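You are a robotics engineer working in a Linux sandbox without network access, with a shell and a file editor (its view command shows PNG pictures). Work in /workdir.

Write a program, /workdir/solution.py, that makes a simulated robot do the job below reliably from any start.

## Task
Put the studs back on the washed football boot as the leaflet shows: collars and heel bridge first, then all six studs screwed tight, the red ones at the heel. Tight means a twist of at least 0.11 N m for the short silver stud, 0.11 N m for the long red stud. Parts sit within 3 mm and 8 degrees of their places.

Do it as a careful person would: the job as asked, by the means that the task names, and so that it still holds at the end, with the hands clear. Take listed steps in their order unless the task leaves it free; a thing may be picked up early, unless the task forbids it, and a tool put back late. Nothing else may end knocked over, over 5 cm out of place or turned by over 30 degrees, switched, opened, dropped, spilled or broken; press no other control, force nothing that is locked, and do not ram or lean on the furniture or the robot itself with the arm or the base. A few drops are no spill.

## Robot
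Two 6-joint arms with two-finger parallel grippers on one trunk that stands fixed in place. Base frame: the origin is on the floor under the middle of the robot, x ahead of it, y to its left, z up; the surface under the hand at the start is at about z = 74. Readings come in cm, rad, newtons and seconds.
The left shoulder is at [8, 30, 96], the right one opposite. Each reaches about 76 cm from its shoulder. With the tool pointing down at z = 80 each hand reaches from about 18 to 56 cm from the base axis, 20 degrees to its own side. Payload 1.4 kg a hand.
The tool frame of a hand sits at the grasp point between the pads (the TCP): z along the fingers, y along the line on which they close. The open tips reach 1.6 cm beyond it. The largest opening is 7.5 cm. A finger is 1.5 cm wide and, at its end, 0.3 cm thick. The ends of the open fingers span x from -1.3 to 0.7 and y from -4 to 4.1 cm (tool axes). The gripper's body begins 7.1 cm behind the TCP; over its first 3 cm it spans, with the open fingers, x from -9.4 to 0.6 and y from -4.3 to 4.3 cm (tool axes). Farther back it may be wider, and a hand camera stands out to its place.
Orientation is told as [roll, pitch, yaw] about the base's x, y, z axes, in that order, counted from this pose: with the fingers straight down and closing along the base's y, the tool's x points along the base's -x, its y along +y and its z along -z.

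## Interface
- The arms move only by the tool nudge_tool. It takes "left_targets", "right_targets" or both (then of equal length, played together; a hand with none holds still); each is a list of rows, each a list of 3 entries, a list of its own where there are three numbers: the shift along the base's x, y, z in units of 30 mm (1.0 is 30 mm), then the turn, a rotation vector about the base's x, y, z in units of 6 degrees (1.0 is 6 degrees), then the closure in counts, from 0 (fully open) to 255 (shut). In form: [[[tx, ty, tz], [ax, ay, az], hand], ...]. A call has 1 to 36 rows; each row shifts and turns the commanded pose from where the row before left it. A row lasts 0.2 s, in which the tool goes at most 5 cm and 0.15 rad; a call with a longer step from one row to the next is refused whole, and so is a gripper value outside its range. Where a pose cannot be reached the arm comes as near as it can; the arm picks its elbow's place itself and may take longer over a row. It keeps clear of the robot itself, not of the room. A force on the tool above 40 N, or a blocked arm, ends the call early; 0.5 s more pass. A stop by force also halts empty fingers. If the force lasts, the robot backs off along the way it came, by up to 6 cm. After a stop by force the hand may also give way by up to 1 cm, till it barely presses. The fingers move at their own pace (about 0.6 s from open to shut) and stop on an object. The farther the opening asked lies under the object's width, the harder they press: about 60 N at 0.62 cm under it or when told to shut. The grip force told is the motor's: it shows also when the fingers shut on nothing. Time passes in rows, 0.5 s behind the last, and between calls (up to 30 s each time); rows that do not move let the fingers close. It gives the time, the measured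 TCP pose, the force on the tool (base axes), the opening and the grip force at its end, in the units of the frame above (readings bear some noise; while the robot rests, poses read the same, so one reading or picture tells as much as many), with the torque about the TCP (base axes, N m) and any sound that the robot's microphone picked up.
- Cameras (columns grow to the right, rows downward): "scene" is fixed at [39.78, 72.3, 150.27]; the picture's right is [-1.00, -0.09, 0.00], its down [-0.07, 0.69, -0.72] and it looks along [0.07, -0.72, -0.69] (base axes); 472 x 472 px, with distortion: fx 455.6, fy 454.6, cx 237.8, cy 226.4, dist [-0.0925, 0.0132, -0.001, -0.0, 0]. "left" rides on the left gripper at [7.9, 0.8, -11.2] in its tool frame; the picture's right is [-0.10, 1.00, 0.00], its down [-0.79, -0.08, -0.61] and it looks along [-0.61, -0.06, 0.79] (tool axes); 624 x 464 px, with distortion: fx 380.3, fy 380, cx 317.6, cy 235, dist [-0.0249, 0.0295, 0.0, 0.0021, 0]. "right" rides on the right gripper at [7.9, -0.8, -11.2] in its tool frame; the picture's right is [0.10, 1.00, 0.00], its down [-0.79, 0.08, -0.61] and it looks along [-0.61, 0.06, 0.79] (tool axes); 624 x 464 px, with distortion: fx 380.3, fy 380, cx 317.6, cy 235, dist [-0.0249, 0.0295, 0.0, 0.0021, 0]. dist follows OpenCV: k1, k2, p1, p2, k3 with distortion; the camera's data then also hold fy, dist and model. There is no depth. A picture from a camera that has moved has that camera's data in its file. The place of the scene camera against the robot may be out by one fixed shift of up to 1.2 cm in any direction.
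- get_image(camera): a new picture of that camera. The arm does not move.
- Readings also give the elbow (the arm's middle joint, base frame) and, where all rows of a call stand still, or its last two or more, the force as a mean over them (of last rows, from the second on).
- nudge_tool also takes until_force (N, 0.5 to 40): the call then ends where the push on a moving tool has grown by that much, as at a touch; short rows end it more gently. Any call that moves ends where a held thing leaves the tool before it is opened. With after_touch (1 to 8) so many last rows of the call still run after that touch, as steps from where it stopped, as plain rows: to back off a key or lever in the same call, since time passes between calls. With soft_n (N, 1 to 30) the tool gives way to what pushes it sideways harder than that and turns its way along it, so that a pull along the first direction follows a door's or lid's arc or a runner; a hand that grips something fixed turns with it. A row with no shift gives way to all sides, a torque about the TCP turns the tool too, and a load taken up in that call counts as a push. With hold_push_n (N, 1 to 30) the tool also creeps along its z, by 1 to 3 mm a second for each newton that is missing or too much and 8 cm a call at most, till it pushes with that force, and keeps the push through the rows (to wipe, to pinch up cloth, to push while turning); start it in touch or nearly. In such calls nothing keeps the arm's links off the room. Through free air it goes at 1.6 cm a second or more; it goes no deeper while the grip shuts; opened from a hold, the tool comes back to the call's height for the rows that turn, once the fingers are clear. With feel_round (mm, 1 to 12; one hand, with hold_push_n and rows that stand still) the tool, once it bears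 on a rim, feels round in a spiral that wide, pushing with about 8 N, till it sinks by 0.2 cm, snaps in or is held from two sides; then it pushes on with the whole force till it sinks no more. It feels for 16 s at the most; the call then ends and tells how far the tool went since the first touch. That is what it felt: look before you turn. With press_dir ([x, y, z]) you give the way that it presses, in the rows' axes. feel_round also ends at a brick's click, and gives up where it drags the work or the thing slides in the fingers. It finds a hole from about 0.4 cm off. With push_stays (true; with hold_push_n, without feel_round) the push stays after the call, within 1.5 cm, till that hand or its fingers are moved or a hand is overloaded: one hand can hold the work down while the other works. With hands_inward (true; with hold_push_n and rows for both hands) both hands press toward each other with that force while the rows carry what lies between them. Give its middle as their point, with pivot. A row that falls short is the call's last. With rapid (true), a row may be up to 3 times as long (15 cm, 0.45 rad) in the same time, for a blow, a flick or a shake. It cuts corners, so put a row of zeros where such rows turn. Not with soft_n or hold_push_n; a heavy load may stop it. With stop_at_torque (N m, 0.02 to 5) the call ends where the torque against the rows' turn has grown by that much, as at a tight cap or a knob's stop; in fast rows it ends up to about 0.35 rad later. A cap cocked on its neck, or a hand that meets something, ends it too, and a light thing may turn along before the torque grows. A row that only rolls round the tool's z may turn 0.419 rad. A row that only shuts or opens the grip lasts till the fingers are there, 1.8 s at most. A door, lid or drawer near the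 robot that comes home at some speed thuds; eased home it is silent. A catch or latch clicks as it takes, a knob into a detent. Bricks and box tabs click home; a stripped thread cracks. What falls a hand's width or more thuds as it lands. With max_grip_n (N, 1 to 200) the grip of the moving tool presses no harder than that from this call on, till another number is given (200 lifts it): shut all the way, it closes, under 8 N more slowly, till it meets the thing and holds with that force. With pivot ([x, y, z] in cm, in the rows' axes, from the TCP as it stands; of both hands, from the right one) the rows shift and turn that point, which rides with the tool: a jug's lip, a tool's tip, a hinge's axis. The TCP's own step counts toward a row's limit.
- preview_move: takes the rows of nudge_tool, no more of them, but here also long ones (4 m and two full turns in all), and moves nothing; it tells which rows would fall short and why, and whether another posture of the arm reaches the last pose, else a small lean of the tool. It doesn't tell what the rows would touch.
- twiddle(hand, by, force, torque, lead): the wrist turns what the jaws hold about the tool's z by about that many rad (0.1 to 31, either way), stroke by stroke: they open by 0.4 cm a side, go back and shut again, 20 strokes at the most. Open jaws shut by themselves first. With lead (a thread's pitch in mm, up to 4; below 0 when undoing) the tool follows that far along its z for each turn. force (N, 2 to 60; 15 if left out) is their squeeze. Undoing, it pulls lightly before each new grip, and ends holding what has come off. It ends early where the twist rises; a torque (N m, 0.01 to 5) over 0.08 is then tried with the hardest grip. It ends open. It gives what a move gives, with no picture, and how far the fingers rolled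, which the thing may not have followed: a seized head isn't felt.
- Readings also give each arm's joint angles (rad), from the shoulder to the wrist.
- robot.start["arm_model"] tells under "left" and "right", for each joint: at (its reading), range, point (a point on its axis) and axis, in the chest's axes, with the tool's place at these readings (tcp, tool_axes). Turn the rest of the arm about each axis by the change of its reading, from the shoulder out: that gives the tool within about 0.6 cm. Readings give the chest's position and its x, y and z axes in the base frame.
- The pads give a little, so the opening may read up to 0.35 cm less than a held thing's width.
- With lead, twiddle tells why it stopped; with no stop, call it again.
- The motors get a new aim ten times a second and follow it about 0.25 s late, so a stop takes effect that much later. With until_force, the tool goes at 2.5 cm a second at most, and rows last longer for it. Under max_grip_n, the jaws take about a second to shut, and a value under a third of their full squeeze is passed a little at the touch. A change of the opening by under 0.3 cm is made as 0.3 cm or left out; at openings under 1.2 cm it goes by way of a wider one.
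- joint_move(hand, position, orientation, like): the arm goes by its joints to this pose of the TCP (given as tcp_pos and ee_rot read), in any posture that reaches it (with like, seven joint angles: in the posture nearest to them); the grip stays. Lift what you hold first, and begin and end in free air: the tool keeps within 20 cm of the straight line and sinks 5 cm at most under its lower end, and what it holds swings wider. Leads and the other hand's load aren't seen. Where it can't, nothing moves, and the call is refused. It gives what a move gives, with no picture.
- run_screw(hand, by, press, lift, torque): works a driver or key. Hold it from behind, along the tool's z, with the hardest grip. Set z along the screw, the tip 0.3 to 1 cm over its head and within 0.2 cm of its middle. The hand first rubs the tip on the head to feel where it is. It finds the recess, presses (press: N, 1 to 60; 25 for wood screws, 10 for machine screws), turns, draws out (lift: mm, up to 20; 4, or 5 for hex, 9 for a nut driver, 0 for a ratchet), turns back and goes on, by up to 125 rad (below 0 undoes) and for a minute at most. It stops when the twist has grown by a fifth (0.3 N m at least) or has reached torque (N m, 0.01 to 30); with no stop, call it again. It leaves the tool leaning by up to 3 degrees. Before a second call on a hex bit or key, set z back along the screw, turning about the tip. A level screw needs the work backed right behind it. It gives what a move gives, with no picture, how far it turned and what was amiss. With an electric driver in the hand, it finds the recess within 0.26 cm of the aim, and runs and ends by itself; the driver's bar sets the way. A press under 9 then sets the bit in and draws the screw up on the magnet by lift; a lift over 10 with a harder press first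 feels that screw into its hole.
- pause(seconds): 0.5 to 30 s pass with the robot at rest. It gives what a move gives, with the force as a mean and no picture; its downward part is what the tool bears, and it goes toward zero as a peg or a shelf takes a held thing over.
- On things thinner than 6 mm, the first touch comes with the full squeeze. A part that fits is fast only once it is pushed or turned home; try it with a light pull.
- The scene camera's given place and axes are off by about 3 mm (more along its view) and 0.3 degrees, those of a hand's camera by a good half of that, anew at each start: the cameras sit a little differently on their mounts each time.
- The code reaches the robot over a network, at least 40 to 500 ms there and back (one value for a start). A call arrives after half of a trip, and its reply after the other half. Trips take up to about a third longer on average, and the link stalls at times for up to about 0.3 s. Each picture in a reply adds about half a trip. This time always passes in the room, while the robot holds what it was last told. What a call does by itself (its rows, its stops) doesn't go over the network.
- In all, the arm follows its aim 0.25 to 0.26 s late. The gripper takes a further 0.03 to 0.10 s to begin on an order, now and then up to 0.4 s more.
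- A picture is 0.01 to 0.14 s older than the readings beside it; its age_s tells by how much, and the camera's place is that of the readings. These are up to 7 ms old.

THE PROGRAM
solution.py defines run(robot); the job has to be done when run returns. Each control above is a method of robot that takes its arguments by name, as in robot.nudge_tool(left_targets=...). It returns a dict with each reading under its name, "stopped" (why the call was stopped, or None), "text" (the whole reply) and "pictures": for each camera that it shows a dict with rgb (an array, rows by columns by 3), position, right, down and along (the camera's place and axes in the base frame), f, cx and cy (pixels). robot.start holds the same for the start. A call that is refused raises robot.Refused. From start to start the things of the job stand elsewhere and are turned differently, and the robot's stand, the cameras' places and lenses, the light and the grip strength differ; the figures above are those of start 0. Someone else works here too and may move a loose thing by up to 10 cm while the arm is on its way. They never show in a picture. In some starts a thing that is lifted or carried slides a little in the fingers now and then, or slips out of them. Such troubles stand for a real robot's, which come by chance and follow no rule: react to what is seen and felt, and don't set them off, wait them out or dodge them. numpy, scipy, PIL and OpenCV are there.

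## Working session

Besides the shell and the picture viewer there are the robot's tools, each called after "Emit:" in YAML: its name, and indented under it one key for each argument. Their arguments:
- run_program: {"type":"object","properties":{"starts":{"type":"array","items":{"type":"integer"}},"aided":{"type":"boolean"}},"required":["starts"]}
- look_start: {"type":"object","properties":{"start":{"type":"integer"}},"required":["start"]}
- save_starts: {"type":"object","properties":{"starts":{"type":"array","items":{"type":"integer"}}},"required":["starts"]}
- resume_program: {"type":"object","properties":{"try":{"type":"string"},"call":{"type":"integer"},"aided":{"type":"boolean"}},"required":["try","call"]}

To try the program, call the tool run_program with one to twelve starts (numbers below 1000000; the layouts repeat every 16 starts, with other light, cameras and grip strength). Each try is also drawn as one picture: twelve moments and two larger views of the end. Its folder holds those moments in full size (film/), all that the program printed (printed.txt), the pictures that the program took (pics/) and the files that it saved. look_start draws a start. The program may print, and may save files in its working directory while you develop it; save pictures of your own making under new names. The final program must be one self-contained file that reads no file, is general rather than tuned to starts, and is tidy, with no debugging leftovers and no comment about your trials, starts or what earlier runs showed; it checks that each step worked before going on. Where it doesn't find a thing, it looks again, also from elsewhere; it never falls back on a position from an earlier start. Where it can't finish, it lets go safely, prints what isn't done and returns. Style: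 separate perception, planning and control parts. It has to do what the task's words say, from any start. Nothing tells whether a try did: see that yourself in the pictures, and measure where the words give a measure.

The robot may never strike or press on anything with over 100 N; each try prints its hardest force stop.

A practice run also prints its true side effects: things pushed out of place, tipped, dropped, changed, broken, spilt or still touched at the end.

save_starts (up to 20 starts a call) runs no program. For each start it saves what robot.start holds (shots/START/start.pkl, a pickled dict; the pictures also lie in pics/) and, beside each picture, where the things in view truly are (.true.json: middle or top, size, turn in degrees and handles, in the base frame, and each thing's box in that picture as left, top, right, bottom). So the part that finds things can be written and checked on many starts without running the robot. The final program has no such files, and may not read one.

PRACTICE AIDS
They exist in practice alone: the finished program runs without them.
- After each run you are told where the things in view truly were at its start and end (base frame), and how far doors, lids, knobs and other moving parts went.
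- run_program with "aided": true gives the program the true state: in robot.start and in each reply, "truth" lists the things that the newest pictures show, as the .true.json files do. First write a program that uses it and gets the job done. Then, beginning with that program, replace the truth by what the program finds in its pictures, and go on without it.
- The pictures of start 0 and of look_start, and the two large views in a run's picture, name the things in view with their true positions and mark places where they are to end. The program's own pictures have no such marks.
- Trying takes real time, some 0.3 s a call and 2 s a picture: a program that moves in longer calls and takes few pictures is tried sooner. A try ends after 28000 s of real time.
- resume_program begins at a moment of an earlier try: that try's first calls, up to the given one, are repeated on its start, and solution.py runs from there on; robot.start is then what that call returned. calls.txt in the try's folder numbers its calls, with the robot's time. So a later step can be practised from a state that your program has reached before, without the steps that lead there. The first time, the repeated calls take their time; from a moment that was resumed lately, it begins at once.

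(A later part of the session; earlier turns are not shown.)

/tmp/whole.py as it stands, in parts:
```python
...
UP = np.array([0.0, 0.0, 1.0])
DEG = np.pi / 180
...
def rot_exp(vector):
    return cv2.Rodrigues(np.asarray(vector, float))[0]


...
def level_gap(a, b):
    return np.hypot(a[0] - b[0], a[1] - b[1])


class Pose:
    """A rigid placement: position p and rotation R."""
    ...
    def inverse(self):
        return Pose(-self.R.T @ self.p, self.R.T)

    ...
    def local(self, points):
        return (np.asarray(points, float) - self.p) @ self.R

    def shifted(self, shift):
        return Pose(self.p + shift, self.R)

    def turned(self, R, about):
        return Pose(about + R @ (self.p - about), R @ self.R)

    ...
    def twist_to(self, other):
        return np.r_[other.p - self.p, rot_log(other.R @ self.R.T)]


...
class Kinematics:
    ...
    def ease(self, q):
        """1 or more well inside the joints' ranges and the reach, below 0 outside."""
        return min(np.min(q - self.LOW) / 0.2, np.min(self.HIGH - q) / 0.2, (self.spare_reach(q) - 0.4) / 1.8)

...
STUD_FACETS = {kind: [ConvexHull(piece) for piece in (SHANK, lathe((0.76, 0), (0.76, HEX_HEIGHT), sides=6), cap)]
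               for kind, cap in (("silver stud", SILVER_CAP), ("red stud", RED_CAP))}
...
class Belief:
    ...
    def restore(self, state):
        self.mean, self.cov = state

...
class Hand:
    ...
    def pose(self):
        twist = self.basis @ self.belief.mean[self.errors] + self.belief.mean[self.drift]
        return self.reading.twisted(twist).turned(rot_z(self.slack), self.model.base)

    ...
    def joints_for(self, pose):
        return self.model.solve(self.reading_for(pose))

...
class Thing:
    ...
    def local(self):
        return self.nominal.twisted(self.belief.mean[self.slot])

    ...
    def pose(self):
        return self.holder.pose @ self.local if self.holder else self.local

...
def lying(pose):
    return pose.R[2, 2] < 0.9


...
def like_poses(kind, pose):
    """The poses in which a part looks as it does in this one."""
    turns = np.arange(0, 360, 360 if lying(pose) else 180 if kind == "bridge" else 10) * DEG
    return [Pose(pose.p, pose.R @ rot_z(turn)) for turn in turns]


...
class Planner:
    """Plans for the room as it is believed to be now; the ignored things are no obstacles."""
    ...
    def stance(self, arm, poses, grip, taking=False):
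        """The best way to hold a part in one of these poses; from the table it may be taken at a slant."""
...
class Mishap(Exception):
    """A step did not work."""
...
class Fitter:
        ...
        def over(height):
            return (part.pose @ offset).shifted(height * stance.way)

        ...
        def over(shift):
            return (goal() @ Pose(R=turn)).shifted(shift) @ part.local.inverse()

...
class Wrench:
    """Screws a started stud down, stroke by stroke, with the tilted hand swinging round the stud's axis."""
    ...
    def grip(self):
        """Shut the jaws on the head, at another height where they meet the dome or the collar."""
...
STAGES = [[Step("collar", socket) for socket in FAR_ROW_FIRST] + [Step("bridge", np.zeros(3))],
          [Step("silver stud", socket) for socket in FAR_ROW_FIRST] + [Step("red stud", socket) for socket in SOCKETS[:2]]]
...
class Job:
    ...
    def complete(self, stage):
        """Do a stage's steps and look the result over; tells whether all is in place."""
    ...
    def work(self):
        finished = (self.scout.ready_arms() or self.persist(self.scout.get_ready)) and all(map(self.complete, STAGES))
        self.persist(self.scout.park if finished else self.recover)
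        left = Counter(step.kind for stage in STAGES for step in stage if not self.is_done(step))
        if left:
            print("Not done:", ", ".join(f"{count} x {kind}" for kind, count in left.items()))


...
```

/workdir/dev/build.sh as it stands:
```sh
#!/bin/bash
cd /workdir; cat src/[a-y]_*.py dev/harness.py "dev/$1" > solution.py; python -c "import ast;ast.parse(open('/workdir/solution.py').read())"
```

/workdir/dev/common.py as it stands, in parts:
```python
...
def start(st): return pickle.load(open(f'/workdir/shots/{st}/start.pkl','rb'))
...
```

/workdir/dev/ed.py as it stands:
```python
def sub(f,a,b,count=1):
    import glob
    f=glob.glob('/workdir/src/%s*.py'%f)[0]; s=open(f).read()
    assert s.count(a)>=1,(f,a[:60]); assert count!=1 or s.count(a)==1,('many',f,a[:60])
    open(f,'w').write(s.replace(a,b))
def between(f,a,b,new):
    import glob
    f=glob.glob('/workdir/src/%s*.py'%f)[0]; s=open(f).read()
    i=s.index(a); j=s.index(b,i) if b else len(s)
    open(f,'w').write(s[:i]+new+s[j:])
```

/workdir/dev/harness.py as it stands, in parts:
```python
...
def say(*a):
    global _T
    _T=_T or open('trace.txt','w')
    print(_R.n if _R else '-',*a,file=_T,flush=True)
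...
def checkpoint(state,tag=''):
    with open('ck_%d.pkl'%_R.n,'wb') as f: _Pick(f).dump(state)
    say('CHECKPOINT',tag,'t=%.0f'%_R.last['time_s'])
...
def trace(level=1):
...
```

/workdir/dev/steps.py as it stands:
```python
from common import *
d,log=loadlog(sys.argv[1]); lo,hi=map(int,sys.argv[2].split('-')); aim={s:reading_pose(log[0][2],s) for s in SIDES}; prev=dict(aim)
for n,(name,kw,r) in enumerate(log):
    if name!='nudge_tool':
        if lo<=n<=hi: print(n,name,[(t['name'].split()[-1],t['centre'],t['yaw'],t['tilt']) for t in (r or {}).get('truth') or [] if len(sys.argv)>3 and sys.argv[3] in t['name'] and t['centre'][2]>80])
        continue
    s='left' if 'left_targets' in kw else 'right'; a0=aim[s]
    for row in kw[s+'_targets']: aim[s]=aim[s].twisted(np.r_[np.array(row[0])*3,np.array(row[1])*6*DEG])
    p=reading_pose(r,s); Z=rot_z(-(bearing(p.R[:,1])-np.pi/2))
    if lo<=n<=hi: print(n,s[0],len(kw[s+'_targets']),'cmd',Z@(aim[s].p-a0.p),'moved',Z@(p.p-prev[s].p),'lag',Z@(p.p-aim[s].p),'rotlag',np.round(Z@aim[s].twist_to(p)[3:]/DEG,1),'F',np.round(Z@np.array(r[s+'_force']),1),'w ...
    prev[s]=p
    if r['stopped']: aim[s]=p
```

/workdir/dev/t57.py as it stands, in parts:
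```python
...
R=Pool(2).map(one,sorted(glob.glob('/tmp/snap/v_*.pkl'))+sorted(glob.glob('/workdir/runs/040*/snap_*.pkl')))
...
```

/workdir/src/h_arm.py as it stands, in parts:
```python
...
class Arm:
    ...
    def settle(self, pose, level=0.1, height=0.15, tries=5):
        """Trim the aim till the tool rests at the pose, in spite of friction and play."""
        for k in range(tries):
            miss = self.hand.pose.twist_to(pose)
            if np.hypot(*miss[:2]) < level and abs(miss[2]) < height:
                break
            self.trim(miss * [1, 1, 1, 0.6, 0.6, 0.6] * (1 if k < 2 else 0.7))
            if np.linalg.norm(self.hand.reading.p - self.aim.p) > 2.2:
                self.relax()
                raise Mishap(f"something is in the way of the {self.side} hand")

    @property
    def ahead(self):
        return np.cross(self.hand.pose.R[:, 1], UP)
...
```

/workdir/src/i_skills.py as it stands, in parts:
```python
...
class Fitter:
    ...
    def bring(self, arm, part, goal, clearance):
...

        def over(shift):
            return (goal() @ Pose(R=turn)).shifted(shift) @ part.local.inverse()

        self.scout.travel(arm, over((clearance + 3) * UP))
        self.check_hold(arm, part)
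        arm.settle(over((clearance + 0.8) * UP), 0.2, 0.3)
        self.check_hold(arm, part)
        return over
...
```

```bash
cd /workdir/dev; cat > /tmp/e.py <<'EOF'
from ed import *
sub('h_', '''                raise Mishap(f"something is in the way of the {self.side} hand")
''', '''                raise Mishap(f"something is in the way of the {self.side} hand")
        if level_gap(self.hand.pose.p, pose.p) > 0.7:
            raise Mishap(f"the {self.side} hand does not get to its place")
''')
sub('i_', '''        def over(shift):
            return (goal() @ Pose(R=turn)).shifted(shift) @ part.local.inverse()
''', '''        def over(shift):
            """A part that has turned in the fingers is levelled only as far as the arm's reach allows."""
            placed = (goal() @ Pose(R=turn)).shifted(shift)
            level = placed @ part.local.inverse()
            poses = [level.turned(rot_exp(k / 4 * level.twist_to(tool)[3:]), placed.p) for k in range(5)]
            return max(poses, key=lambda pose: min(arm.model.ease(arm.hand.joints_for(pose)), 0.3))
''')
EOF
PYTHONPATH=.:$PYTHONPATH python /tmp/e.py; cat harness.py | head -120; cat full.py; cat drop.py
```

```text
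# ---- development harness (not part of the final program) ----
import pickle as _pickle, traceback as _tb, sys as _sys, os as _os, time as _time
np.set_printoptions(precision=2, suppress=True, linewidth=200)
class Log:
    def __init__(s, robot):
        s.robot=robot; s.start=robot.start; s.Refused=robot.Refused; s.n=0; s.last=robot.start; s.npic=0
        s.log=[('start',{},s.strip(robot.start))]
    def strip(s,r):
        r=dict(r); r['pictures']={c:{k:v for k,v in p.items() if k!='rgb'} for c,p in (r.get('pictures') or {}).items()}; return r
    def __getattr__(s,name):
        f=getattr(s.robot,name)
        def call(**kw):
            r=f(**kw); s.log.append((name,kw,s.strip(r))); s.n+=1
            if 'left_tcp_pos' in r: s.last=r
            return r
        return call
    def note(s,name,**kw): s.log.append((name,kw,None))
    def save(s): _pickle.dump(s.log,open('log.pkl','wb'))
_R=None
_T=None
def say(*a):
    global _T
    _T=_T or open('trace.txt','w')
    print(_R.n if _R else '-',*a,file=_T,flush=True)
def show(arm,tag=''):
    h=arm.hand; e=arm.aim.twist_to(h.reading)
    say(tag,arm.side[0],'p',h.pose.p,'lag',e[:3],'F',np.array(_R.last[arm.side+'_force']),'w',h.width)
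def run(robot):
    global _R
    _R=robot=Log(robot)
    try: main(robot)
    except Exception: _tb.print_exc(file=_sys.stdout)
    finally: robot.save(); say('END calls',robot.n); print('END calls',robot.n,'time',robot.last['time_s'],'cpu %.0f'%_time.process_time())
_NM={'collar':'collar','bridge':'bridge','red stud':'red','silver stud':'silver'}
def truth(name,near):
    for n,kw,r in _R.log[::-1]:
        if r and r.get('truth'):
            T=[t for t in r['truth'] if name in t['name'] and level_gap(t['centre'],near)<3]
            if T: t=min(T,key=lambda t:level_gap(t['centre'],near)); return (t['centre'],t['yaw'],t['tilt'])
class _Pick(_pickle.Pickler):
    def persistent_id(s,o):
        if isinstance(o,Log): return 'robot'
        if isinstance(o,type) and globals().get(o.__name__) is o: return 'g:'+o.__name__
        return _NAMES.get(id(o))
class _Unpick(_pickle.Unpickler):
    def persistent_load(s,k): return s.robot if k=='robot' else _OBJS[k] if k in _OBJS else globals().get(k[2:],SILVER_HEAD)
_OBJS={'o:'+k:v for k,v in list(globals().items()) if isinstance(v,Shape)}; _OBJS.update({'a:'+k:v for k,v in ARMS.items()}); _NAMES={id(v):k for k,v in _OBJS.items()}
def checkpoint(state,tag=''):
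    with open('ck_%d.pkl'%_R.n,'wb') as f: _Pick(f).dump(state)
    say('CHECKPOINT',tag,'t=%.0f'%_R.last['time_s'])
def restore(robot,run,n):
    run=run.replace('_','_start') if 'start' not in run else run
    import glob
    with open(glob.glob('/workdir/runs/%s*/ck_%d.pkl'%(run,n))[0],'rb') as f:
        u=_Unpick(f); u.robot=robot; robot.n=n; return u.load()
def _wrap(cls,name,before=None,after=None):
    f=getattr(cls,name)
    def g(*a,**k):
        if before: before(*a,**k)
        r=f(*a,**k)
        if after: after(r,*a,**k)
        return r
    setattr(cls,name,g)
def _tool(p): return '%s y%.0f t%.0f'%(p.p,(bearing(p.R[:,1])-np.pi/2)/DEG,np.arctan2(-p.R[2,0],-p.R[2,2])/DEG)
def _draw(v,things,tag):
    im=np.clip(v.picture.rgb,0,255).astype(np.uint8).copy()
    for t in things:
        for part in t.parts:
            if part[0].hue or isinstance(t,Part):
                o=v.outline(t,part)
                if o:
                    for u in o.pixels: im[int(round(u[1])),int(round(u[0]))]=(0,255,255)
    cv2.imwrite('fit_%04d.jpg'%_R.n,im[::-1,::-1,::-1] if v.camera.holder else im[...,::-1],[cv2.IMWRITE_JPEG_QUALITY,92])
_W=[]
def trace(level=1):
    _wrap(Job,'do',before=lambda j,step:checkpoint(j,str(step)))
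    _wrap(Job,'choose',after=lambda r,*a:r and say('choose %.2f'%r.score,r.arm.side,r.part.kind,r.part.pose.p,'grip',_tool(r.part.pose@r.grip.tool),'to',r.goal.p))
    _wrap(Mishap,'__init__',before=lambda m,*a:say('MISHAP',*a,' '.join(_W[-20:]),_W.clear() or ''))
    _wrap(Room,'study',after=lambda r,room,v:say('study',room.boot and room.boot.pose.p,'leaf %.2f'%room.leaflet_score,room.block and room.block.pose.p,[(p.kind[:3],*np.round(p.pose.p[:2]).astype(int).tolist()) for p in room.parts if p.holder is not room.boot]))
    _wrap(Arm,'lower',after=lambda r,arm,pose,*a,**k:show(arm,'lowered %s'%(np.array([arm.ahead,np.cross(UP,arm.ahead),UP])@(arm.hand.pose.p-pose.p))))
    _wrap(Fitter,'take',after=lambda r,f,arm,part,grip:say('took',arm.hand.width,part.local.p-grip.tool.inverse().p))
    _wrap(Planner,'sweep',after=lambda r,p,arm,*a:say('sweep',arm.side,'%.2f'%r[0],r[1] and np.degrees(r[1:])))
    _wrap(Wrench,'tighten',before=lambda w:_W.clear(),after=lambda r,w:say('tight',truth(_NM[w.part.kind],w.part.pose.p),'strokes',sum(x[0]=='|' for x in _W),' '.join(x.split()[1][1:] for x in _W if x[0]=='|'),'::',' '.join(_W[-22:]),_W.clear() or ''))
    _wrap(Wrench,'grip',after=lambda r,w:_W.append('|%d z%+.1f %.2f'%(_R.n,w.arm.hand.pose.p[2]-w.at(w.first).p[2],w.arm.hand.width)))
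    _wrap(Wrench,'arc',after=lambda r,w,*a:w.arm.closure==255 and _W.append('%.2f'%w.arm.hand.width))
    _wrap(Fitter,'catches',after=lambda r,f,arm,*a:show(arm,'catches %s'%r))
    _wrap(Fitter,"start_stud",after=lambda r,f,arm,part,place:say('started',truth(_NM[part.kind],part.pose.p)))
    _wrap(Fitter,'seat',after=lambda r,f,arm,part,place:say('seated',part.pose.p,truth(_NM[part.kind],part.pose.p)))
    _wrap(View,'fit',after=lambda r,v,*t:_draw(v,t,''))
    _wrap(Room,'refit',after=lambda r,room,v,part,*a:(not part.holder and 'stud' in part.kind and _draw(v,[part],''),say(' refit',r,part.kind,part.pose.p,'h%.0f'%(bearing(part.pose.R[:,1])/DEG-90))))
    if level>1:
        _wrap(View,'fit',after=lambda r,v,*t:say(' fit',' | '.join(' '.join('%s%.2f'%(getattr(k,'kind',k.parts[0][0].hue)[:2],x) for x in xs) for k,xs in r.items() if xs)))
        _wrap(View,'agreement',after=lambda r,v,t:say(' agree %.2f'%r))
        _wrap(Planner,'route',after=lambda r,p,arm,goal,s:say(' route',arm.side[0],r and len(r),_tool(goal)))
        _wrap(Arm,'shut',after=lambda r,arm,f:(f!=SCREW_FORCE or not 1.2<r<1.6) and show(arm,' shut'))
        _wrap(Arm,'play',after=lambda r,arm,*a,**k:(r or 'out of reach' in _R.last['text']) and show(arm,' STOP '+(r or 'out of reach')[:70]))
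def main(robot):
    trace(2); job=Job(robot)
    try: job.work()
    finally: checkpoint(job,'end')
def main(robot):
    trace(2); job=Job(robot)
    rng=np.random.default_rng(int(np.asarray(robot.start['pictures']['scene']['rgb']).sum())%100000+SALT)
    play=Arm.play; state={'n':0}
    def dropping(arm,aims,**k):
        held=job.room.held_by(arm.hand)
        if held and arm.holding and held[0].kind in KINDS and state['n']<MOST and rng.random()<RATE*(1+len(aims)/6):
            cut=int(rng.integers(len(aims)))
            if cut: play(arm,aims[:cut]); aims=aims[cut:]
            state['n']+=1; at=held[0].pose.p
            robot.nudge_tool(**{arm.side+'_targets':[[[0,0,0],[0,0,0],closure_for(arm.hand.width+0.6)]]*5})
            r=robot.get_image(camera='scene')
            T=[(t['centre'],t['yaw'],t['tilt']) for t in r['truth'] if _NM[held[0].kind] in t['name'] and 'block' not in t['name']]
            say('DROP',held[0].kind,at,T); print('DROP',robot.n,held[0].kind,at)
        return play(arm,aims,**k)
    Arm.play=dropping
    def quick(w): w.part.tight=True
    Wrench.tighten=quick
    try: job.work()
    finally: checkpoint(job,'end')
```

```bash
cd /workdir/dev; grep -n 'CHECKPOINT\|MISHAP\|STOP' ../runs/047_start303/trace.txt | head -20; ls *.py | tr '\n' ' '; grep -l restore *.py | head; 
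```

```text
32:20 CHECKPOINT Step(kind='collar', socket=array([  2.5, -18.8,   0. ])) t=40
64:62 MISHAP the collar does not sit right  
69:65 CHECKPOINT Step(kind='collar', socket=array([  2.5, -18.8,   0. ])) t=101
79:70 MISHAP the collar is not where it was  
84:73 CHECKPOINT Step(kind='collar', socket=array([  2.5, -18.8,   0. ])) t=113
111:104 CHECKPOINT Step(kind='collar', socket=array([  2.9, -12.8,   0. ])) t=148
135:133 CHECKPOINT Step(kind='collar', socket=array([ -1.9, -18.8,   0. ])) t=180
158:168 CHECKPOINT Step(kind='collar', socket=array([ -3.3, -12.8,   0. ])) t=217
215:209 MISHAP no collar is to be seen within reach  
220:212 CHECKPOINT Step(kind='collar', socket=array([ -3.3, -12.8,   0. ])) t=294
276:251 MISHAP no collar is to be seen within reach  
281:254 CHECKPOINT Step(kind='collar', socket=array([ -3.3, -12.8,   0. ])) t=366
337:293 MISHAP no collar is to be seen within reach  
342:296 CHECKPOINT Step(kind='collar', socket=array([ -3.3, -12.8,   0. ])) t=437
398:335 MISHAP no collar is to be seen within reach  
403:338 CHECKPOINT Step(kind='collar', socket=array([ -3.3, -12.8,   0. ])) t=509
460:377 MISHAP no collar is to be seen within reach  
465:380 CHECKPOINT Step(kind='collar', socket=array([ -3.3, -12.8,   0. ])) t=580
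522:419 MISHAP no collar is to be seen within reach  
527:422 CHECKPOINT end t=652
_r.py ba1.py ba2.py base0.py ck.py common.py drop.py ed.py full.py geo.py harness.py kin.py lay.py lib1.py lying.py mfit.py mm.py mont.py pb.py playback.py playback2.py probe.py rawm.py replay.py res.py sock0.py steps.py t1.py t10.py t11.py t12.py t13.py t14.py t15.py t16.py t17.py t18.py t19.py t2.py t20.py t21.py t22.py t23.py t24.py t25.py t26.py t27.py t28.py t29.py t3.py t30.py t31.py t32.py t33.py t34.py t35.py t36.py t37.py t38.py t39.py t4.py t40.py t41.py t42.py t43.py t44.py t45.py t46.py t47.py t48.py t49.py t5.py t50.py t51.py t52.py t53.py t54.py t55.py t56.py t57.py t58.py t59.py t6.py t60.py t61.py t62.py t63.py t64.py t65.py t66.py t67.py t68.py t69.py t7.py t8.py t9.py tips.py tips2.py um.py x1.py x2.py x3.py x4.py x5.py x6.py x7.py x8.py _r.py
ck.py
harness.py
res.py
t66.py
x3.py
x4.py
x5.py
x7.py
```

```bash
cd /workdir/dev; cat res.py; echo ---; cat _r.py; echo ---; sed -n 32,70p ../runs/047_start303/trace.txt | cut -c1-170
```

```text
def main(robot):
    trace(2); job=restore(robot,RUN,CALL)
    try: job.work()
    finally: checkpoint(job,'end')
---
RUN,CALL='041_222',723
def main(robot):
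    trace(2); job=restore(robot,RUN,CALL)
    try: job.work()
    finally: checkpoint(job,'end')
---
20 CHECKPOINT Step(kind='collar', socket=array([  2.5, -18.8,   0. ])) t=40
21  fit br1.00 br1.00 br1.00 br1.00 br1.00 br1.00
21  fit wo1.00
21 study [50.91 17.02 89.26] leaf 0.96 [ 55.19 -21.79  74.  ] [('sil', 51, -20), ('sil', 51, -24), ('sil', 55, -19), ('sil', 55, -24), ('red', 59, -19), ('red', 60, -24),
21 choose 0.99 left collar [34.41 26.15 74.  ] grip [34.79 26.38 75.89] y-150 t33 to [53.41 -1.78 89.26]
21  route l 1 [29.17 26.04 87.35] y-8 t10
23  fit co0.94
23  refit True collar [34.15 26.11 74.  ] h-185
23 choose 0.99 left collar [34.15 26.11 74.  ] grip [34.59 26.07 75.89] y-185 t33 to [53.39 -1.78 89.31]
23  route l 2 [33.7  26.14 79.39] y-5 t33
26  fit co1.00
26  refit True collar [34.16 26.1  74.  ] h-185
29  fit co1.00
29  refit True collar [34.06 26.12 74.  ] h-185
32  shut l p [33.68 26.19 75.84] lag [0.01 0.02 0.04] F [-0.4 -0.4  0.5] w 2.0
33 took 2.0 [ 0.03 -0.   -0.07]
33  route l 2 [53.04 -1.51 94.85] y-30 t33
36  fit br1.00 br1.00 br1.00
36  agree 0.41
36  fit co0.88
42  fit br1.00 br1.00 br0.96
42  agree 0.85
50 lowered [-2.2   0.18 -0.01] l p [51.52 -0.49 91.29] lag [ 0.21 -0.17  0.91] F [ 2.3 -1.8  2.2] w 2.0
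51  fit br1.00 br1.00 br1.00 br1.00
51  agree 0.73
55  fit br1.00 br1.00 br1.00
55  route l 2 [49.58  2.13 94.55] y-54 t50
58  fit br1.00 br1.00 br0.83
58  route l 1 [48.44  0.56 94.54] y-34 t50
60  fit br1.00 br1.00 br1.00
60  route l 1 [47.89 -1.3  94.55] y-14 t50
62  fit br1.00 br1.00 br1.00
62 MISHAP the collar does not sit right  
63  route l 1 [ 17.47  46.38 100.  ] y55 t4
65  fit br1.00 br1.00 br1.00 br1.00 br1.00 br0.92
65  fit wo1.00
65 study [50.94 16.96 89.49] leaf 0.96 [ 55.34 -21.92  74.  ] [('sil', 51, -20), ('sil', 51, -25), ('sil', 55, -20), ('sil', 56, -24), ('red', 60, -19), ('red', 60, -24),
65 CHECKPOINT Step(kind='collar', socket=array([  2.5, -18.8,   0. ])) t=101
65 choose 0.99 left collar [49.17 30.01 74.  ] grip [49.56 30.23 75.89] y-151 t33 to [53.46 -1.84 89.49]
```

```bash
cd /workdir/dev; cat > _r.py <<'EOF'
RUN,CALL='047_303',20
def main(robot):
    trace(2); job=restore(robot,RUN,CALL)
    try: job.complete(STAGES[0])
    finally: checkpoint(job,'end')
EOF
./build.sh _r.py; ls /workdir/runs/047_start303 | head -3
```

```text
calls.txt
ck_104.pkl
ck_133.pkl
```

Emit:
resume_program:
  try: "047_start303"
  call: 20
  aided: true

```text
start 303: the program ran to its end; ended at 241 s after 177 calls; force stops 0; side effects: none; picture: runs/048_start303/film.png
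truly, at the start (base frame, cm): yellow stud collar middle [33.5, 26.0, 74.5], turned 90.0 degrees; yellow stud collar middle [42.1, 32.7, 74.5], turned -157.0 degrees; yellow stud collar middle [54.2, 26.4, 74.5], turned 79.0 degrees; yellow stud collar middle [48.2, 29.9, 74.5], turned -100.0 degrees; white heel bridge middle [57.3, 38.0, 74.5], turned 168.0 degrees; short silver stud middle [49.4, -20.0, 76.0], turned -85.0 degrees; short silver stud middle [49.8, -24.6, 76.0], turned -68.0 degrees; short silver stud middle [53.9, -19.6, 76.0], turned -51.0 degrees; short silver stud middle [54.3, -24.2, 76.0], turned -34.0 degrees; long red stud middle [58.4, -19.2, 76.3], turned -17.0 degrees; long red stud middle [58.8, -23.8, 76.3], turned 0.0 degrees; stud block middle [54.1, -21.9, 75.0], turned -85.0 degrees; leaflet middle [71.6, 11.6, 87.3], turned -91.0 degrees
truly, at the end (base frame, cm): yellow stud collar middle [52.5, -2.0, 89.8], turned 78.0 degrees; yellow stud collar middle [48.0, -2.0, 89.8], turned 165.0 degrees; yellow stud collar middle [46.6, 4.0, 89.8], turned 63.0 degrees; yellow stud collar middle [52.8, 4.0, 89.8], turned -132.0 degrees; white heel bridge middle [50.0, 16.8, 89.8], turned 90.0 degrees; short silver stud middle [49.4, -20.0, 76.0], turned -85.0 degrees; short silver stud middle [49.8, -24.6, 76.0], turned -68.0 degrees; short silver stud middle [53.9, -19.6, 76.0], turned -51.0 degrees; short silver stud middle [54.3, -24.2, 76.0], turned -34.0 degrees; long red stud middle [58.4, -19.2, 76.3], turned -17.0 degrees; long red stud middle [58.8, -23.8, 76.3], turned 0.0 degrees; leaflet middle [71.6, 11.6, 87.3], turned -91.0 degrees; stud block middle [54.1, -21.9, 75.0], turned -85.0 degrees; black drip cup middle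 [-6.7, -73.3, 75.0], turned 175.0 degrees
Trouble: the collar is not where it was.
END calls 197 time 240.9 cpu 13
```

```bash
cd /workdir/dev; sed -n 1,34p ../runs/048_start303/trace.txt | cut -c1-150
```

```text
20 CHECKPOINT Step(kind='collar', socket=array([  2.5, -18.8,   0. ])) t=40
21  fit br1.00 br1.00 br1.00 br1.00 br1.00 br1.00
21  fit wo1.00
21 study [50.91 17.02 89.26] leaf 0.96 [ 55.18 -21.79  74.  ] [('sil', 50, -20), ('sil', 51, -24), ('sil', 55, -19), ('sil', 55, -24), ('red', 59, -19
21 choose 0.99 left collar [34.41 26.16 74.  ] grip [34.8  26.39 75.89] y-149 t33 to [53.41 -1.78 89.26]
21  route l 1 [29.18 26.05 87.35] y-8 t10
23  fit co0.97
23  refit True collar [34.15 26.13 74.  ] h-188
23 choose 0.99 left collar [34.15 26.13 74.  ] grip [34.59 26.06 75.89] y-188 t33 to [53.39 -1.78 89.3 ]
23  route l 2 [33.7  26.19 79.39] y-8 t33
26  fit co0.97
26  refit True collar [34.15 26.13 74.  ] h-188
29  fit co1.00
29  refit True collar [34.07 26.13 74.  ] h-188
32  shut l p [33.76 26.27 75.9 ] lag [-0.06  0.07  0.05] F [-1.3 -0.9 -0.8] w 1.98
33 took 1.98 [ 0.11  0.   -0.05]
33  route l 2 [53.09 -1.55 94.9 ] y-30 t33
36  fit br1.00 br0.97 br0.95
36  agree 0.93
39  fit br1.00 br1.00 br0.93
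39  agree 0.76
48 lowered [-0.04  0.   -0.03] l p [53.09 -1.58 91.31] lag [-0.03 -0.06  0.77] F [ 1.9 -1.6  2.9] w 1.98
49  fit br1.00 br0.94
49  agree 0.90
53  fit br1.00 br0.97 | co1.00
53 seated [53.41 -1.75 89.44] ([52.5, -2.0, 89.8], 78.0, 0)
53 CHECKPOINT Step(kind='collar', socket=array([  2.9, -12.8,   0. ])) t=76
53 choose 1.00 left collar [42.92 32.85 74.  ] grip [43.3  33.08 75.89] y-148 t33 to [53.81  4.25 89.44]
53  route l 3 [37.83 31.64 87.35] y4 t10
57  fit co1.00
57  refit True collar [42.65 32.86 74.  ] h-174
57 choose 1.00 left collar [42.65 32.86 74.  ] grip [43.09 32.9  75.89] y-174 t33 to [53.79  4.26 89.46]
57  route l 1 [42.2  32.81 79.39] y6 t33
59  fit 
```

```bash
cd /workdir/runs; ls -d * | wc -l; for b in 03{0..9} 04{0..7}; do n=$(ls -d ${b}_* 2>/dev/null | wc -l); echo -n "$b:$n "; done; echo; grep -H 'Trouble' 0[34]*/printed.txt | grep -v 'not where it was\|forced' | sed 's/\/printed.txt:Trouble://' | grep -v '^040\|^047' | cut -c1-110 | uniq -c | tail -50
```

```text
176
030:8 031:8 032:8 033:1 034:1 035:1 036:1 037:1 038:8 039:1 040:6 041:12 042:1 043:12 044:12 045:12 046:12 047:8 
      1 030_start100 the left arm stopped: stopped in row 1 (left hand): the force on the tool passed its limit at 40 
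      2 030_start97 the left arm stopped: stopped in row 2 (left hand): the force on the tool passed its limit at 40 N
      2 030_start97 the left arm stopped: stopped in row 6 (left hand): the force on the tool passed its limit at 40 N
      3 030_start97 something is in the way of the right hand.
      1 031_start107 something is in the way of the right hand.
      1 031_start126 the fingers missed the silver stud.
      2 031_start97 something is in the way of the right hand.
      1 032_start202 the red stud does not stand in its socket.
      4 032_start202 no red stud is to be seen within reach.
      1 032_start206 the fingers missed the silver stud.
      1 038_start100 the left hand is empty.
      1 038_start100 something is in the way of the left hand.
      1 038_start100 the left hand is empty.
      1 038_start100 the right hand is empty.
      1 038_start101 the left hand is empty.
      1 038_start103 the right hand is empty.
      4 038_start103 no red stud is to be seen within reach.
      1 038_start104 the left hand is empty.
      3 038_start104 the fingers missed the bridge.
      2 038_start96 the right hand is empty.
      3 038_start96 no silver stud is to be seen within reach.
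      1 038_start98 the left hand is empty.
      1 038_start98 the right hand is empty.
      3 038_start98 no silver stud is to be seen within reach.
      1 041_start214 the fingers missed the red stud.
      5 041_start222 no silver stud is to be seen within reach.
      1 043_start229 the right hand is empty.
      1 044_start237 the thread of the silver stud does not catch.
      1 044_start246 the red stud does not stand in its socket.
      5 044_start246 no red stud is to be seen within reach.
      1 044_start254 no silver stud is to be seen within reach.
      1 046_start303 the thread of the silver stud does not catch.
      4 046_start303 no silver stud is to be seen within reach.
      1 046_start303 the fingers missed the silver stud.
```

```bash
cd /workdir/dev; cat > turn.py <<'EOF'
def main(robot):
    trace(2); job=Job(robot)
    rng=np.random.default_rng(int(np.asarray(robot.start['pictures']['scene']['rgb']).sum())%100000)
    take=Fitter.take
    def turned(f,arm,part,grip):
        d=rng.choice([-10,10])*(0.4 if part.kind in STUD_FACETS else 1)
        if lying(part.pose): return take(f,arm,part,grip)
        T=Pose(R=rot_exp(grip.tool.R[:,1]*d*DEG))
        c=np.array([0,0,0.5]); real=grip._replace(tool=grip.tool.turned(T.R,c).shifted(0.03*UP))
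        if Planner(f.room,part).stance(arm,like_poses(part.kind,part.pose),real,taking=True).score<0.2: return take(f,arm,part,grip)
        take(f,arm,part,real)
        part.nominal=part.nominal@Pose().turned(T.R,c)
        say('TURNED',part.kind,d)
    Fitter.take=turned
    def quick(w): w.part.tight=True
    Wrench.tighten=quick
    try: job.work()
    finally: checkpoint(job,'end')
EOF
./build.sh turn.py; grep -A12 'MISHAP the right hand is empty' ../runs/043_start229/trace.txt | cut -c1-140 | head -3;  grep -B8 'MISHAP the right hand is empty' ../runs/043_start229/trace.txt | cut -c1-140 | head -12
```

```text
645 MISHAP the right hand is empty  
646 MISHAP the right hand is empty  
647  route r 2 [ 17.47 -46.38 100.  ] y-55 t4
631 took 1.46 [0.11 0.   0.37]
631  route r 2 [44.2  -5.89 95.17] y-10 t87
634  fit co0.94
634  agree 0.34
634  fit si0.85
636  fit co0.94 | co0.79
636  agree 0.86
644  STOP stopped in row 1 (right hand): the held thing left the tool; the comma r p [43.5  -5.58 91.09] lag [0. 0. 0.] F [0.5 0.5 0.4] w 0.
645 MISHAP the right hand is empty  
646 MISHAP the right hand is empty  
--
933  route r 1 [46.28  6.9  95.6 ] y-18 t46
```

Emit:
run_program:
  starts: [303,319,312,314]
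  aided: true

```text
start 303: the program ran to its end; ended at 564 s after 481 calls; force stops 0; side effects: none; picture: runs/049_start303/film.png
truly, at the start (base frame, cm): yellow stud collar middle [33.5, 26.0, 74.5], turned 90.0 degrees; yellow stud collar middle [42.1, 32.7, 74.5], turned -157.0 degrees; yellow stud collar middle [54.2, 26.4, 74.5], turned 79.0 degrees; yellow stud collar middle [48.2, 29.9, 74.5], turned -100.0 degrees; white heel bridge middle [57.3, 38.0, 74.5], turned 168.0 degrees; short silver stud middle [49.4, -20.0, 76.0], turned -85.0 degrees; short silver stud middle [49.8, -24.6, 76.0], turned -68.0 degrees; short silver stud middle [53.9, -19.6, 76.0], turned -51.0 degrees; short silver stud middle [54.3, -24.2, 76.0], turned -34.0 degrees; long red stud middle [58.4, -19.2, 76.3], turned -17.0 degrees; long red stud middle [58.8, -23.8, 76.3], turned 0.0 degrees; stud block middle [54.1, -21.9, 75.0], turned -85.0 degrees; leaflet middle [71.6, 11.6, 87.3], turned -91.0 degrees
truly, at the end (base frame, cm): yellow stud collar middle [52.5, -2.0, 89.8], turned 39.0 degrees; yellow stud collar middle [52.8, 4.0, 89.8], turned 166.0 degrees; yellow stud collar middle [46.6, 4.0, 89.8], turned 74.0 degrees; yellow stud collar middle [48.0, -2.0, 89.8], turned -142.0 degrees; white heel bridge middle [49.9, 16.8, 89.8], turned 90.0 degrees; short silver stud middle [52.9, 4.0, 90.8], turned -54.0 degrees; short silver stud middle [48.0, -2.0, 90.8], turned -85.0 degrees; short silver stud middle [46.7, 4.0, 90.8], turned -70.0 degrees; short silver stud middle [52.4, -2.0, 90.8], turned -50.0 degrees; long red stud middle [52.0, 16.8, 91.1], turned 31.0 degrees; long red stud middle [48.0, 16.8, 91.1], turned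 26.0 degrees; black drip cup middle [-6.7, -73.3, 75.0], turned 175.0 degrees
END calls 481 time 563.9 cpu 32

start 319: the program ran to its end; ended at 598 s after 512 calls; force stops 0; side effects: none; picture: runs/049_start319/film.png
truly, at the start (base frame, cm): yellow stud collar middle [33.5, 26.0, 74.5], turned 90.0 degrees; yellow stud collar middle [42.1, 32.7, 74.5], turned -157.0 degrees; yellow stud collar middle [54.2, 26.4, 74.5], turned 79.0 degrees; yellow stud collar middle [48.2, 29.9, 74.5], turned -100.0 degrees; white heel bridge middle [57.3, 38.0, 74.5], turned 168.0 degrees; short silver stud middle [49.4, -20.0, 76.0], turned -85.0 degrees; short silver stud middle [49.8, -24.6, 76.0], turned -68.0 degrees; short silver stud middle [53.9, -19.6, 76.0], turned -51.0 degrees; short silver stud middle [54.3, -24.2, 76.0], turned -34.0 degrees; long red stud middle [58.4, -19.2, 76.3], turned -17.0 degrees; long red stud middle [58.8, -23.8, 76.3], turned 0.0 degrees; stud block middle [54.1, -21.9, 75.0], turned -85.0 degrees; leaflet middle [71.6, 11.6, 87.3], turned -91.0 degrees
truly, at the end (base frame, cm): yellow stud collar middle [48.0, -1.9, 89.8], turned 58.0 degrees; yellow stud collar middle [52.8, 4.0, 89.8], turned 169.0 degrees; yellow stud collar middle [46.7, 4.0, 89.8], turned 72.0 degrees; yellow stud collar middle [52.4, -2.0, 89.8], turned -135.0 degrees; white heel bridge middle [49.9, 16.8, 89.8], turned 91.0 degrees; short silver stud middle [52.8, 4.0, 90.8], turned -70.0 degrees; short silver stud middle [48.0, -2.0, 90.8], turned -90.0 degrees; short silver stud middle [46.6, 4.0, 90.8], turned -65.0 degrees; short silver stud middle [52.4, -2.0, 90.8], turned -6.0 degrees; long red stud middle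 [52.0, 16.8, 91.1], turned 30.0 degrees; long red stud middle [48.0, 16.8, 91.1], turned 20.0 degrees; black drip cup middle [-6.7, -73.3, 75.0], turned 175.0 degrees
END calls 512 time 597.5 cpu 33

start 312: the program ran to its end; ended at 805 s after 688 calls; force stops 0; side effects: none; picture: runs/049_start312/film.png
truly, at the start (base frame, cm): yellow stud collar middle [59.0, 24.9, 74.5], turned -152.0 degrees; yellow stud collar middle [46.2, 43.6, 74.5], turned -119.0 degrees; yellow stud collar middle [42.0, 13.8, 74.5], turned -110.0 degrees; yellow stud collar middle [50.2, 27.0, 74.5], turned 44.0 degrees; white heel bridge middle [73.9, 21.4, 74.5], turned -144.0 degrees; short silver stud middle [45.2, -27.4, 76.0], turned -76.0 degrees; short silver stud middle [46.3, -31.9, 76.0], turned -59.0 degrees; short silver stud middle [49.5, -26.3, 76.0], turned -42.0 degrees; short silver stud middle [50.7, -30.8, 76.0], turned -25.0 degrees; long red stud middle [53.9, -25.2, 76.3], turned -8.0 degrees; long red stud middle [55.0, -29.7, 76.3], turned 9.0 degrees; stud block middle [50.1, -28.5, 75.0], turned -76.0 degrees; leaflet middle [78.1, -9.7, 87.3], turned -95.0 degrees
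truly, at the end (base frame, cm): yellow stud collar middle [52.5, -7.0, 89.8], turned 174.0 degrees; yellow stud collar middle [52.8, -1.0, 89.8], turned -169.0 degrees; yellow stud collar middle [46.7, -1.0, 89.8], turned -127.0 degrees; yellow stud collar middle [48.0, -7.0, 89.8], turned 3.0 degrees; white heel bridge middle [49.9, 11.8, 89.8], turned -90.0 degrees; short silver stud middle [52.4, -7.0, 90.8], turned -91.0 degrees; short silver stud middle [48.0, -7.0, 90.8], turned -90.0 degrees; short silver stud middle [52.8, -1.0, 90.8], turned -70.0 degrees; short silver stud middle [46.6, -1.0, 90.8], turned -21.0 degrees; long red stud middle [52.0, 11.8, 91.1], turned 25.0 degrees; long red stud middle [48.0, 11.8, 91.1], turned 15.0 degrees; stud block middle [49.5, -28.6, 75.0], turned -76.0 degrees
Trouble: the bridge is not where it was.
Trouble: the bridge does not go home.
Trouble: the bridge does not go home.
END calls 688 time 805.1 cpu 57

start 314: the program ran to its end; ended at 927 s after 753 calls; force stops 0; side effects: none; picture: runs/049_start314/film.png
truly, at the start (base frame, cm): yellow stud collar middle [44.3, 9.0, 74.5], turned 70.0 degrees; yellow stud collar middle [54.3, 18.0, 74.5], turned 164.0 degrees; yellow stud collar middle [62.2, 15.8, 74.5], turned -111.0 degrees; yellow stud collar middle [57.8, 25.8, 74.5], turned -54.0 degrees; white heel bridge middle [64.9, 26.1, 74.5], turned 172.0 degrees; short silver stud middle [48.2, -18.5, 76.0], turned -113.0 degrees; short silver stud middle [46.4, -22.7, 76.0], turned -96.0 degrees; short silver stud middle [52.3, -20.3, 76.0], turned -79.0 degrees; short silver stud middle [50.5, -24.5, 76.0], turned -62.0 degrees; long red stud middle [56.4, -22.0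, 76.3], turned -45.0 degrees; long red stud middle [54.6, -26.2, 76.3], turned -28.0 degrees; stud block middle [51.4, -22.4, 75.0], turned -113.0 degrees
truly, at the end (base frame, cm): yellow stud collar middle [57.5, -12.0, 89.8], turned 47.0 degrees; yellow stud collar middle [53.0, -12.0, 89.8], turned 137.0 degrees; yellow stud collar middle [57.9, -6.0, 89.8], turned -123.0 degrees; yellow stud collar middle [51.7, -6.0, 89.8], turned -90.0 degrees; white heel bridge middle [54.9, 6.8, 89.8], turned -90.0 degrees; short silver stud middle [53.0, -12.0, 90.8], turned -161.0 degrees; short silver stud middle [57.8, -6.0, 90.8], turned -140.0 degrees; short silver stud middle [51.6, -6.0, 90.8], turned -151.0 degrees; short silver stud middle [57.4, -12.0, 90.8], turned -69.0 degrees; long red stud middle [53.0, 6.8, 91.1], turned -70.0 degrees; long red stud middle [57.0, 6.8, 91.1], turned -54.0 degrees
Trouble: something is in the way of the right hand.
Trouble: something is in the way of the right hand.
Trouble: something is in the way of the right hand.
Trouble: something is in the way of the right hand.
Trouble: the bridge does not go home.
END calls 753 time 927.1 cpu 67
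```

```bash
cd /workdir/runs; grep -n 'MISHAP\|TURNED\|choose\|took' 049_start314/trace.txt | cut -c1-150 | sed -n 14,50p; echo; grep 'MISHAP\|TURNED\|lowered\|agree\|took' 049_start312/trace.txt | awk '$1>150 && $1<330' | cut -c1-130 | head -50
```

```text
124:136 took 1.98 [-0.06  0.   -0.06]
125:136 TURNED collar 10
138:153 choose 0.59 left bridge [65.38 26.09 74.  ] grip [65.82 26.02 75.89] y-189 t33 to [40.52  9.89 74.  ]
142:156 choose 0.64 left bridge [64.91 26.05 74.  ] grip [65.35 25.99 75.89] y-188 t33 to [40.55  9.88 74.  ]
149:164 took 6.0 [ 0.07 -0.    0.05]
156:180 choose 0.85 right bridge [41.21  9.43 74.  ] grip [40.66  8.49 75.71] y60 t50 to [55.54  6.87 89.5 ]
161:183 choose 0.86 right bridge [41.83  9.47 74.  ] grip [41.29  8.53 75.71] y60 t50 to [55.58  6.91 89.47]
168:191 took 1.29 [ 0.02 -0.   -0.03]
169:191 TURNED bridge 10
177:202 MISHAP something is in the way of the right hand  
190:216 choose 0.87 right bridge [ 35.97 -14.09  74.  ] grip [ 36.93 -13.59  75.71] y-152 t50 to [55.58  6.88 89.4 ]
194:218 choose 0.87 right bridge [ 35.4  -14.04  74.  ] grip [ 36.36 -13.53  75.71] y-152 t50 to [55.59  6.89 89.4 ]
201:227 took 1.29 [-0.05  0.    0.  ]
202:227 TURNED bridge 10
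210:237 MISHAP something is in the way of the right hand  
223:251 choose 0.87 right bridge [ 35.53 -14.22  74.  ] grip [ 36.48 -13.69  75.71] y-151 t50 to [55.56  6.88 89.35]
227:253 choose 0.87 right bridge [ 35.13 -14.11  74.  ] grip [ 36.08 -13.59  75.71] y-151 t50 to [55.57  6.88 89.35]
234:262 took 1.29 [-0.02 -0.   -0.08]
235:262 TURNED bridge 10
243:271 MISHAP something is in the way of the right hand  
256:287 choose 0.87 right bridge [29.15 10.07 74.  ] grip [28.59  9.14 75.71] y59 t50 to [55.54  6.87 89.33]
260:289 choose 0.87 right bridge [28.96 10.37 74.  ] grip [28.39  9.44 75.71] y59 t50 to [55.55  6.9  89.32]
267:297 took 1.29 [ 0.02 -0.    0.07]
268:297 TURNED bridge 10
276:306 MISHAP something is in the way of the right hand  
288:322 choose 0.87 right bridge [28.98  9.91 74.  ] grip [28.43  8.97 75.71] y59 t50 to [55.55  6.91 89.28]
292:324 choose 0.86 left bridge [28.86 10.15 74.  ] grip [28.54  9.59 75.89] y60 t33 to [55.55  6.93 89.28]
300:334 took 1.29 [-0.05  0.   -0.04]
301:334 TURNED bridge 10
350:423 MISHAP the bridge does not go home  
362:441 choose 0.96 left bridge [41.16  9.68 74.  ] grip [41.71  9.35 75.89] y-211 t33 to [55.57  6.86 89.27]
366:443 choose 0.96 left bridge [40.99  9.7  74.  ] grip [41.55  9.38 75.89] y-210 t33 to [55.57  6.86 89.27]
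373:453 took 1.29 [ 0.07  0.   -0.08]
374:453 TURNED bridge -10
396:489 choose 1.00 right silver stud [ 51.31 -24.5   76.  ] grip [ 51.72 -24.68  77.89] y-203 t33 to [ 58.13 -11.91  90.75]
402:492 choose 1.00 right silver stud [ 51.19 -24.49  76.  ] grip [ 51.61 -24.67  77.89] y-203 t33 to [ 58.07 -11.91  90.76]
409:501 took 1.29 [-0.08  0.   -0.01]

159 took 2.03 [ 0.    0.   -0.13]
163  agree 0.38
165  agree 0.88
171 lowered [ 0.07 -0.01  0.5 ] l p [32.56  2.7  76.08] lag [0.23 0.04 0.91] F [-1.3  1.3  3.7] w 2.03
181 MISHAP the bridge is not where it was  
194 took 1.29 [0.1  0.   0.03]
194 TURNED bridge 10
198  agree 0.50
200  agree 0.43
207 lowered [-0.02  0.02  0.33] l p [49.72 11.95 91.85] lag [ 0.22 -0.13  0.93] F [-0.9  0.9  4.1] w 1.29
208  agree 0.48
210 lowered [0.06 0.14 0.43] l p [49.79 12.07 91.95] lag [ 0.31 -0.12  1.2 ] F [ 1.6 -0.7  4.5] w 1.29
211  agree 0.48
219 lowered [ 0.2  -0.04  0.39] l p [49.64 11.9  91.91] lag [0.36 0.08 0.9 ] F [ 0.9 -1.9  3.5] w 1.29
220  agree 0.48
222 lowered [ 0.25 -0.    0.43] l p [49.7  11.93 91.95] lag [0.45 0.05 1.13] F [ 3.2 -1.5  4.9] w 1.29
223  agree 0.50
230 lowered [0.   0.04 0.77] l p [50.05 11.97 92.28] lag [-0.06  0.08  0.8 ] F [ 0.4 -1.   4.1] w 1.29
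231  agree 0.52
233 lowered [0.01 0.03 0.86] l p [50.06 11.96 92.37] lag [-0.01  0.01  1.08] F [ 1.3 -1.   4.4] w 1.29
234  agree 0.54
242 lowered [ 0.05 -0.03  0.34] l p [49.81 12.14 91.85] lag [ 0.25 -0.24  0.85] F [ 2.  -0.8  3.4] w 1.29
243  agree 0.50
245 lowered [ 0.05 -0.03  0.48] l p [49.8  12.15 91.98] lag [ 0.37 -0.16  1.14] F [ 5.2 -3.8  3.9] w 1.29
246  agree 0.54
254 lowered [ 0.01 -0.04  0.71] l p [49.77 11.64 92.21] lag [0.02 0.09 0.98] F [ 2.4 -0.7  5.6] w 1.29
255  agree 0.52
257 lowered [ 0.11 -0.03  0.81] l p [49.87 11.65 92.31] lag [0.14 0.01 1.28] F [ 4.  -1.8  6.2] w 1.29
258  agree 0.50
265 lowered [0.07 0.03 0.59] l p [49.24 11.96 92.08] lag [0.32 0.02 0.99] F [ 1.1 -0.9  4.7] w 1.29
266  agree 0.54
268 lowered [ 0.05 -0.02  0.64] l p [49.22 11.91 92.13] lag [ 0.39 -0.01  1.22] F [ 1.7 -0.4  3.6] w 1.29
269  agree 0.54
276 lowered [0.05 0.05 0.86] l p [50.43 11.97 92.35] lag [-0.07  0.09  0.91] F [ 1.  -0.9  4.2] w 1.29
277  agree 0.54
279 lowered [ 0.11 -0.06  0.88] l p [50.48 11.87 92.37] lag [0.07 0.05 1.15] F [ 4.7 -2.3  5.1] w 1.29
280  agree 0.52
282 MISHAP the bridge does not go home  
287  agree 0.46
289  agree 0.91
293 lowered [ 0.02 -0.08  0.68] l p [29.26 -9.06 76.55] lag [-0.27 -0.01  0.87] F [-1.7  2.4  4.6] w 1.29
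309 took 1.29 [ 0.1   0.   -0.04]
309 TURNED bridge 10
313  agree 0.20
315  agree 0.22
320 lowered [-0.05  0.05  0.39] l p [49.83 11.92 91.71] lag [0.06 0.12 0.83] F [ 3.4 -0.5  5.2] w 1.29
321  agree 0.20
323 lowered [-0.08  0.03  0.44] l p [49.8  11.9  91.76] lag [0.15 0.13 1.09] F [ 1.  -1.   5.4] w 1.29
324  agree 0.18
```

```bash
cd /workdir/dev; sed -n 168,178p ../runs/049_start314/trace.txt | cut -c1-150; python steps.py 049_314 192-202 | cut -c1-190
```

```text
191 took 1.29 [ 0.02 -0.   -0.03]
191 TURNED bridge 10
191  route r 2 [54.56  6.91 94.64] y0 t50
194  fit br1.00 br0.89 | co1.00
194  agree 0.24
194  fit br0.51 br0.43
197  fit co1.00
197  agree 0.24
197  fit br0.91
202 MISHAP something is in the way of the right hand  
203  route r 2 [ 33.71 -14.79  78.31] y30 t54
192 r 9 cmd [-0.16  0.1  23.49] moved [ 0.05  0.01 23.58] lag [ 0.05  0.01 -0.42] rotlag [0.1 0.3 0.3] F [-1.8  0.2 -3.5] w 1.29 
193 r 14 cmd [13.44 -2.02 -7.14] moved [13.22 -2.08 -6.59] lag [-0.2  -0.02  0.13] rotlag [0.1 0.2 0.3] F [-3.6 -4.4 -1.5] w 1.29 
194 get_image []
195 r 4 cmd [ 0.08 -0.12 -2.4 ] moved [ 0.09  0.01 -2.95] lag [-0.2   0.11 -0.42] rotlag [-0.2  0.5  0.4] F [-7.2 -6.7 -2.3] w 1.29 
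196 r 2 cmd [ 0.07 -0.1   0.55] moved [ 0.04 -0.13  0.33] lag [-0.23  0.08 -0.64] rotlag [-0.5  0.6  0.4] F [-0.6 -0.1 -1.3] w 1.29 
197 get_image []
198 r 4 cmd [-0.33  0.29 -0.98] moved [ 0.03  0.12 -0.17] lag [ 0.13 -0.09  0.17] rotlag [-0.3  0.1  0. ] F [2.2 2.1 1.8] w 1.29 
199 r 3 cmd [-0.26  0.15 -0.88] moved [-0.06  0.05 -0.03] lag [ 0.34 -0.19  1.02] rotlag [ 0.4 -1.  -0.5] F [0.9 2.  3.3] w 1.29 
200 r 2 cmd [-0.14  0.07 -0.61] moved [-0.05  0.04 -0.03] lag [ 0.43 -0.22  1.61] rotlag [ 0.5 -1.8 -0.9] F [-1.5 -1.4  2.7] w 1.29 
201 r 2 cmd [-0.1   0.04 -0.6 ] moved [-0.02  0.02  0.01] lag [ 0.51 -0.24  2.21] rotlag [ 0.6 -2.4 -1.2] F [-0.3 -0.1  5.4] w 1.29 
202 r 1 cmd [ 0.35 -0.17  1.55] moved [-0.16 -0.04 -0.29] lag [-0.01 -0.11  0.37] rotlag [-0.1 -0.4 -0.2] F [-6.7 -6.7 -1.6] w 1.29 
```

```bash
cd /workdir/runs; for t in 0[234]*/trace.txt; do case $t in 038*|040*|039*) continue;; esac; grep -H 'MISHAP.*\(hand is empty\|slipped\)' $t | grep -v '|' | cut -c1-100; done | head -20; echo; for t in 04[1-5]*/trace.txt 03[0-2]*/trace.txt; do awk -v f=$t '/agree/{ if ($3<0.5) c++ } END{ if (c>0) printf "%s:%d ", substr(f,1,length(f)-10), c}' $t; done; echo; grep -h -o 'slid[^.]*\.' 04*/calls.txt | sort | uniq -c | head
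```

```text
027_start104/trace.txt:208 MISHAP the left hand is empty  
043_start229/trace.txt:645 MISHAP the right hand is empty  
043_start229/trace.txt:646 MISHAP the right hand is empty  
044_start246/trace.txt:970 MISHAP the left hand is empty  

041_start208:7 041_start209:7 041_start210:11 041_start211:12 041_start212:8 041_start213:15 041_start214:7 041_start215:5 041_start217:8 041_start218:10 041_start221:9 041_start222:6 042_start222:3 043_start216:4 043_start219:7 043_start220:4 043_start223:4 043_start224:4 043_start225:6 043_start226:5 043_start227:7 043_start228:6 043_start229:6 043_start230:12 043_start238:10 044_start231:15 044_start232:6 044_start233:11 044_start234:12 044_start235:7 044_start236:5 044_start237:18 044_start239:7 044_start241:13 044_start245:12 044_start246:7 044_start254:9 045_start240:7 045_start242:7 045_start243:13 045_start244:9 045_start247:14 045_start249:7 045_start253:8 045_start257:14 045_start261:13 045_start262:8 045_start270:6 045_start278:5 030_start100:8 030_start101:7 030_start102:4 030_start103:12 030_start105:5 030_start96:9 030_start97:8 030_start99:7 031_start106:10 031_start107:5 031_start108:8 031_start109:5 031_start111:4 031_start113:11 031_start126:4 031_start97:6 
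```

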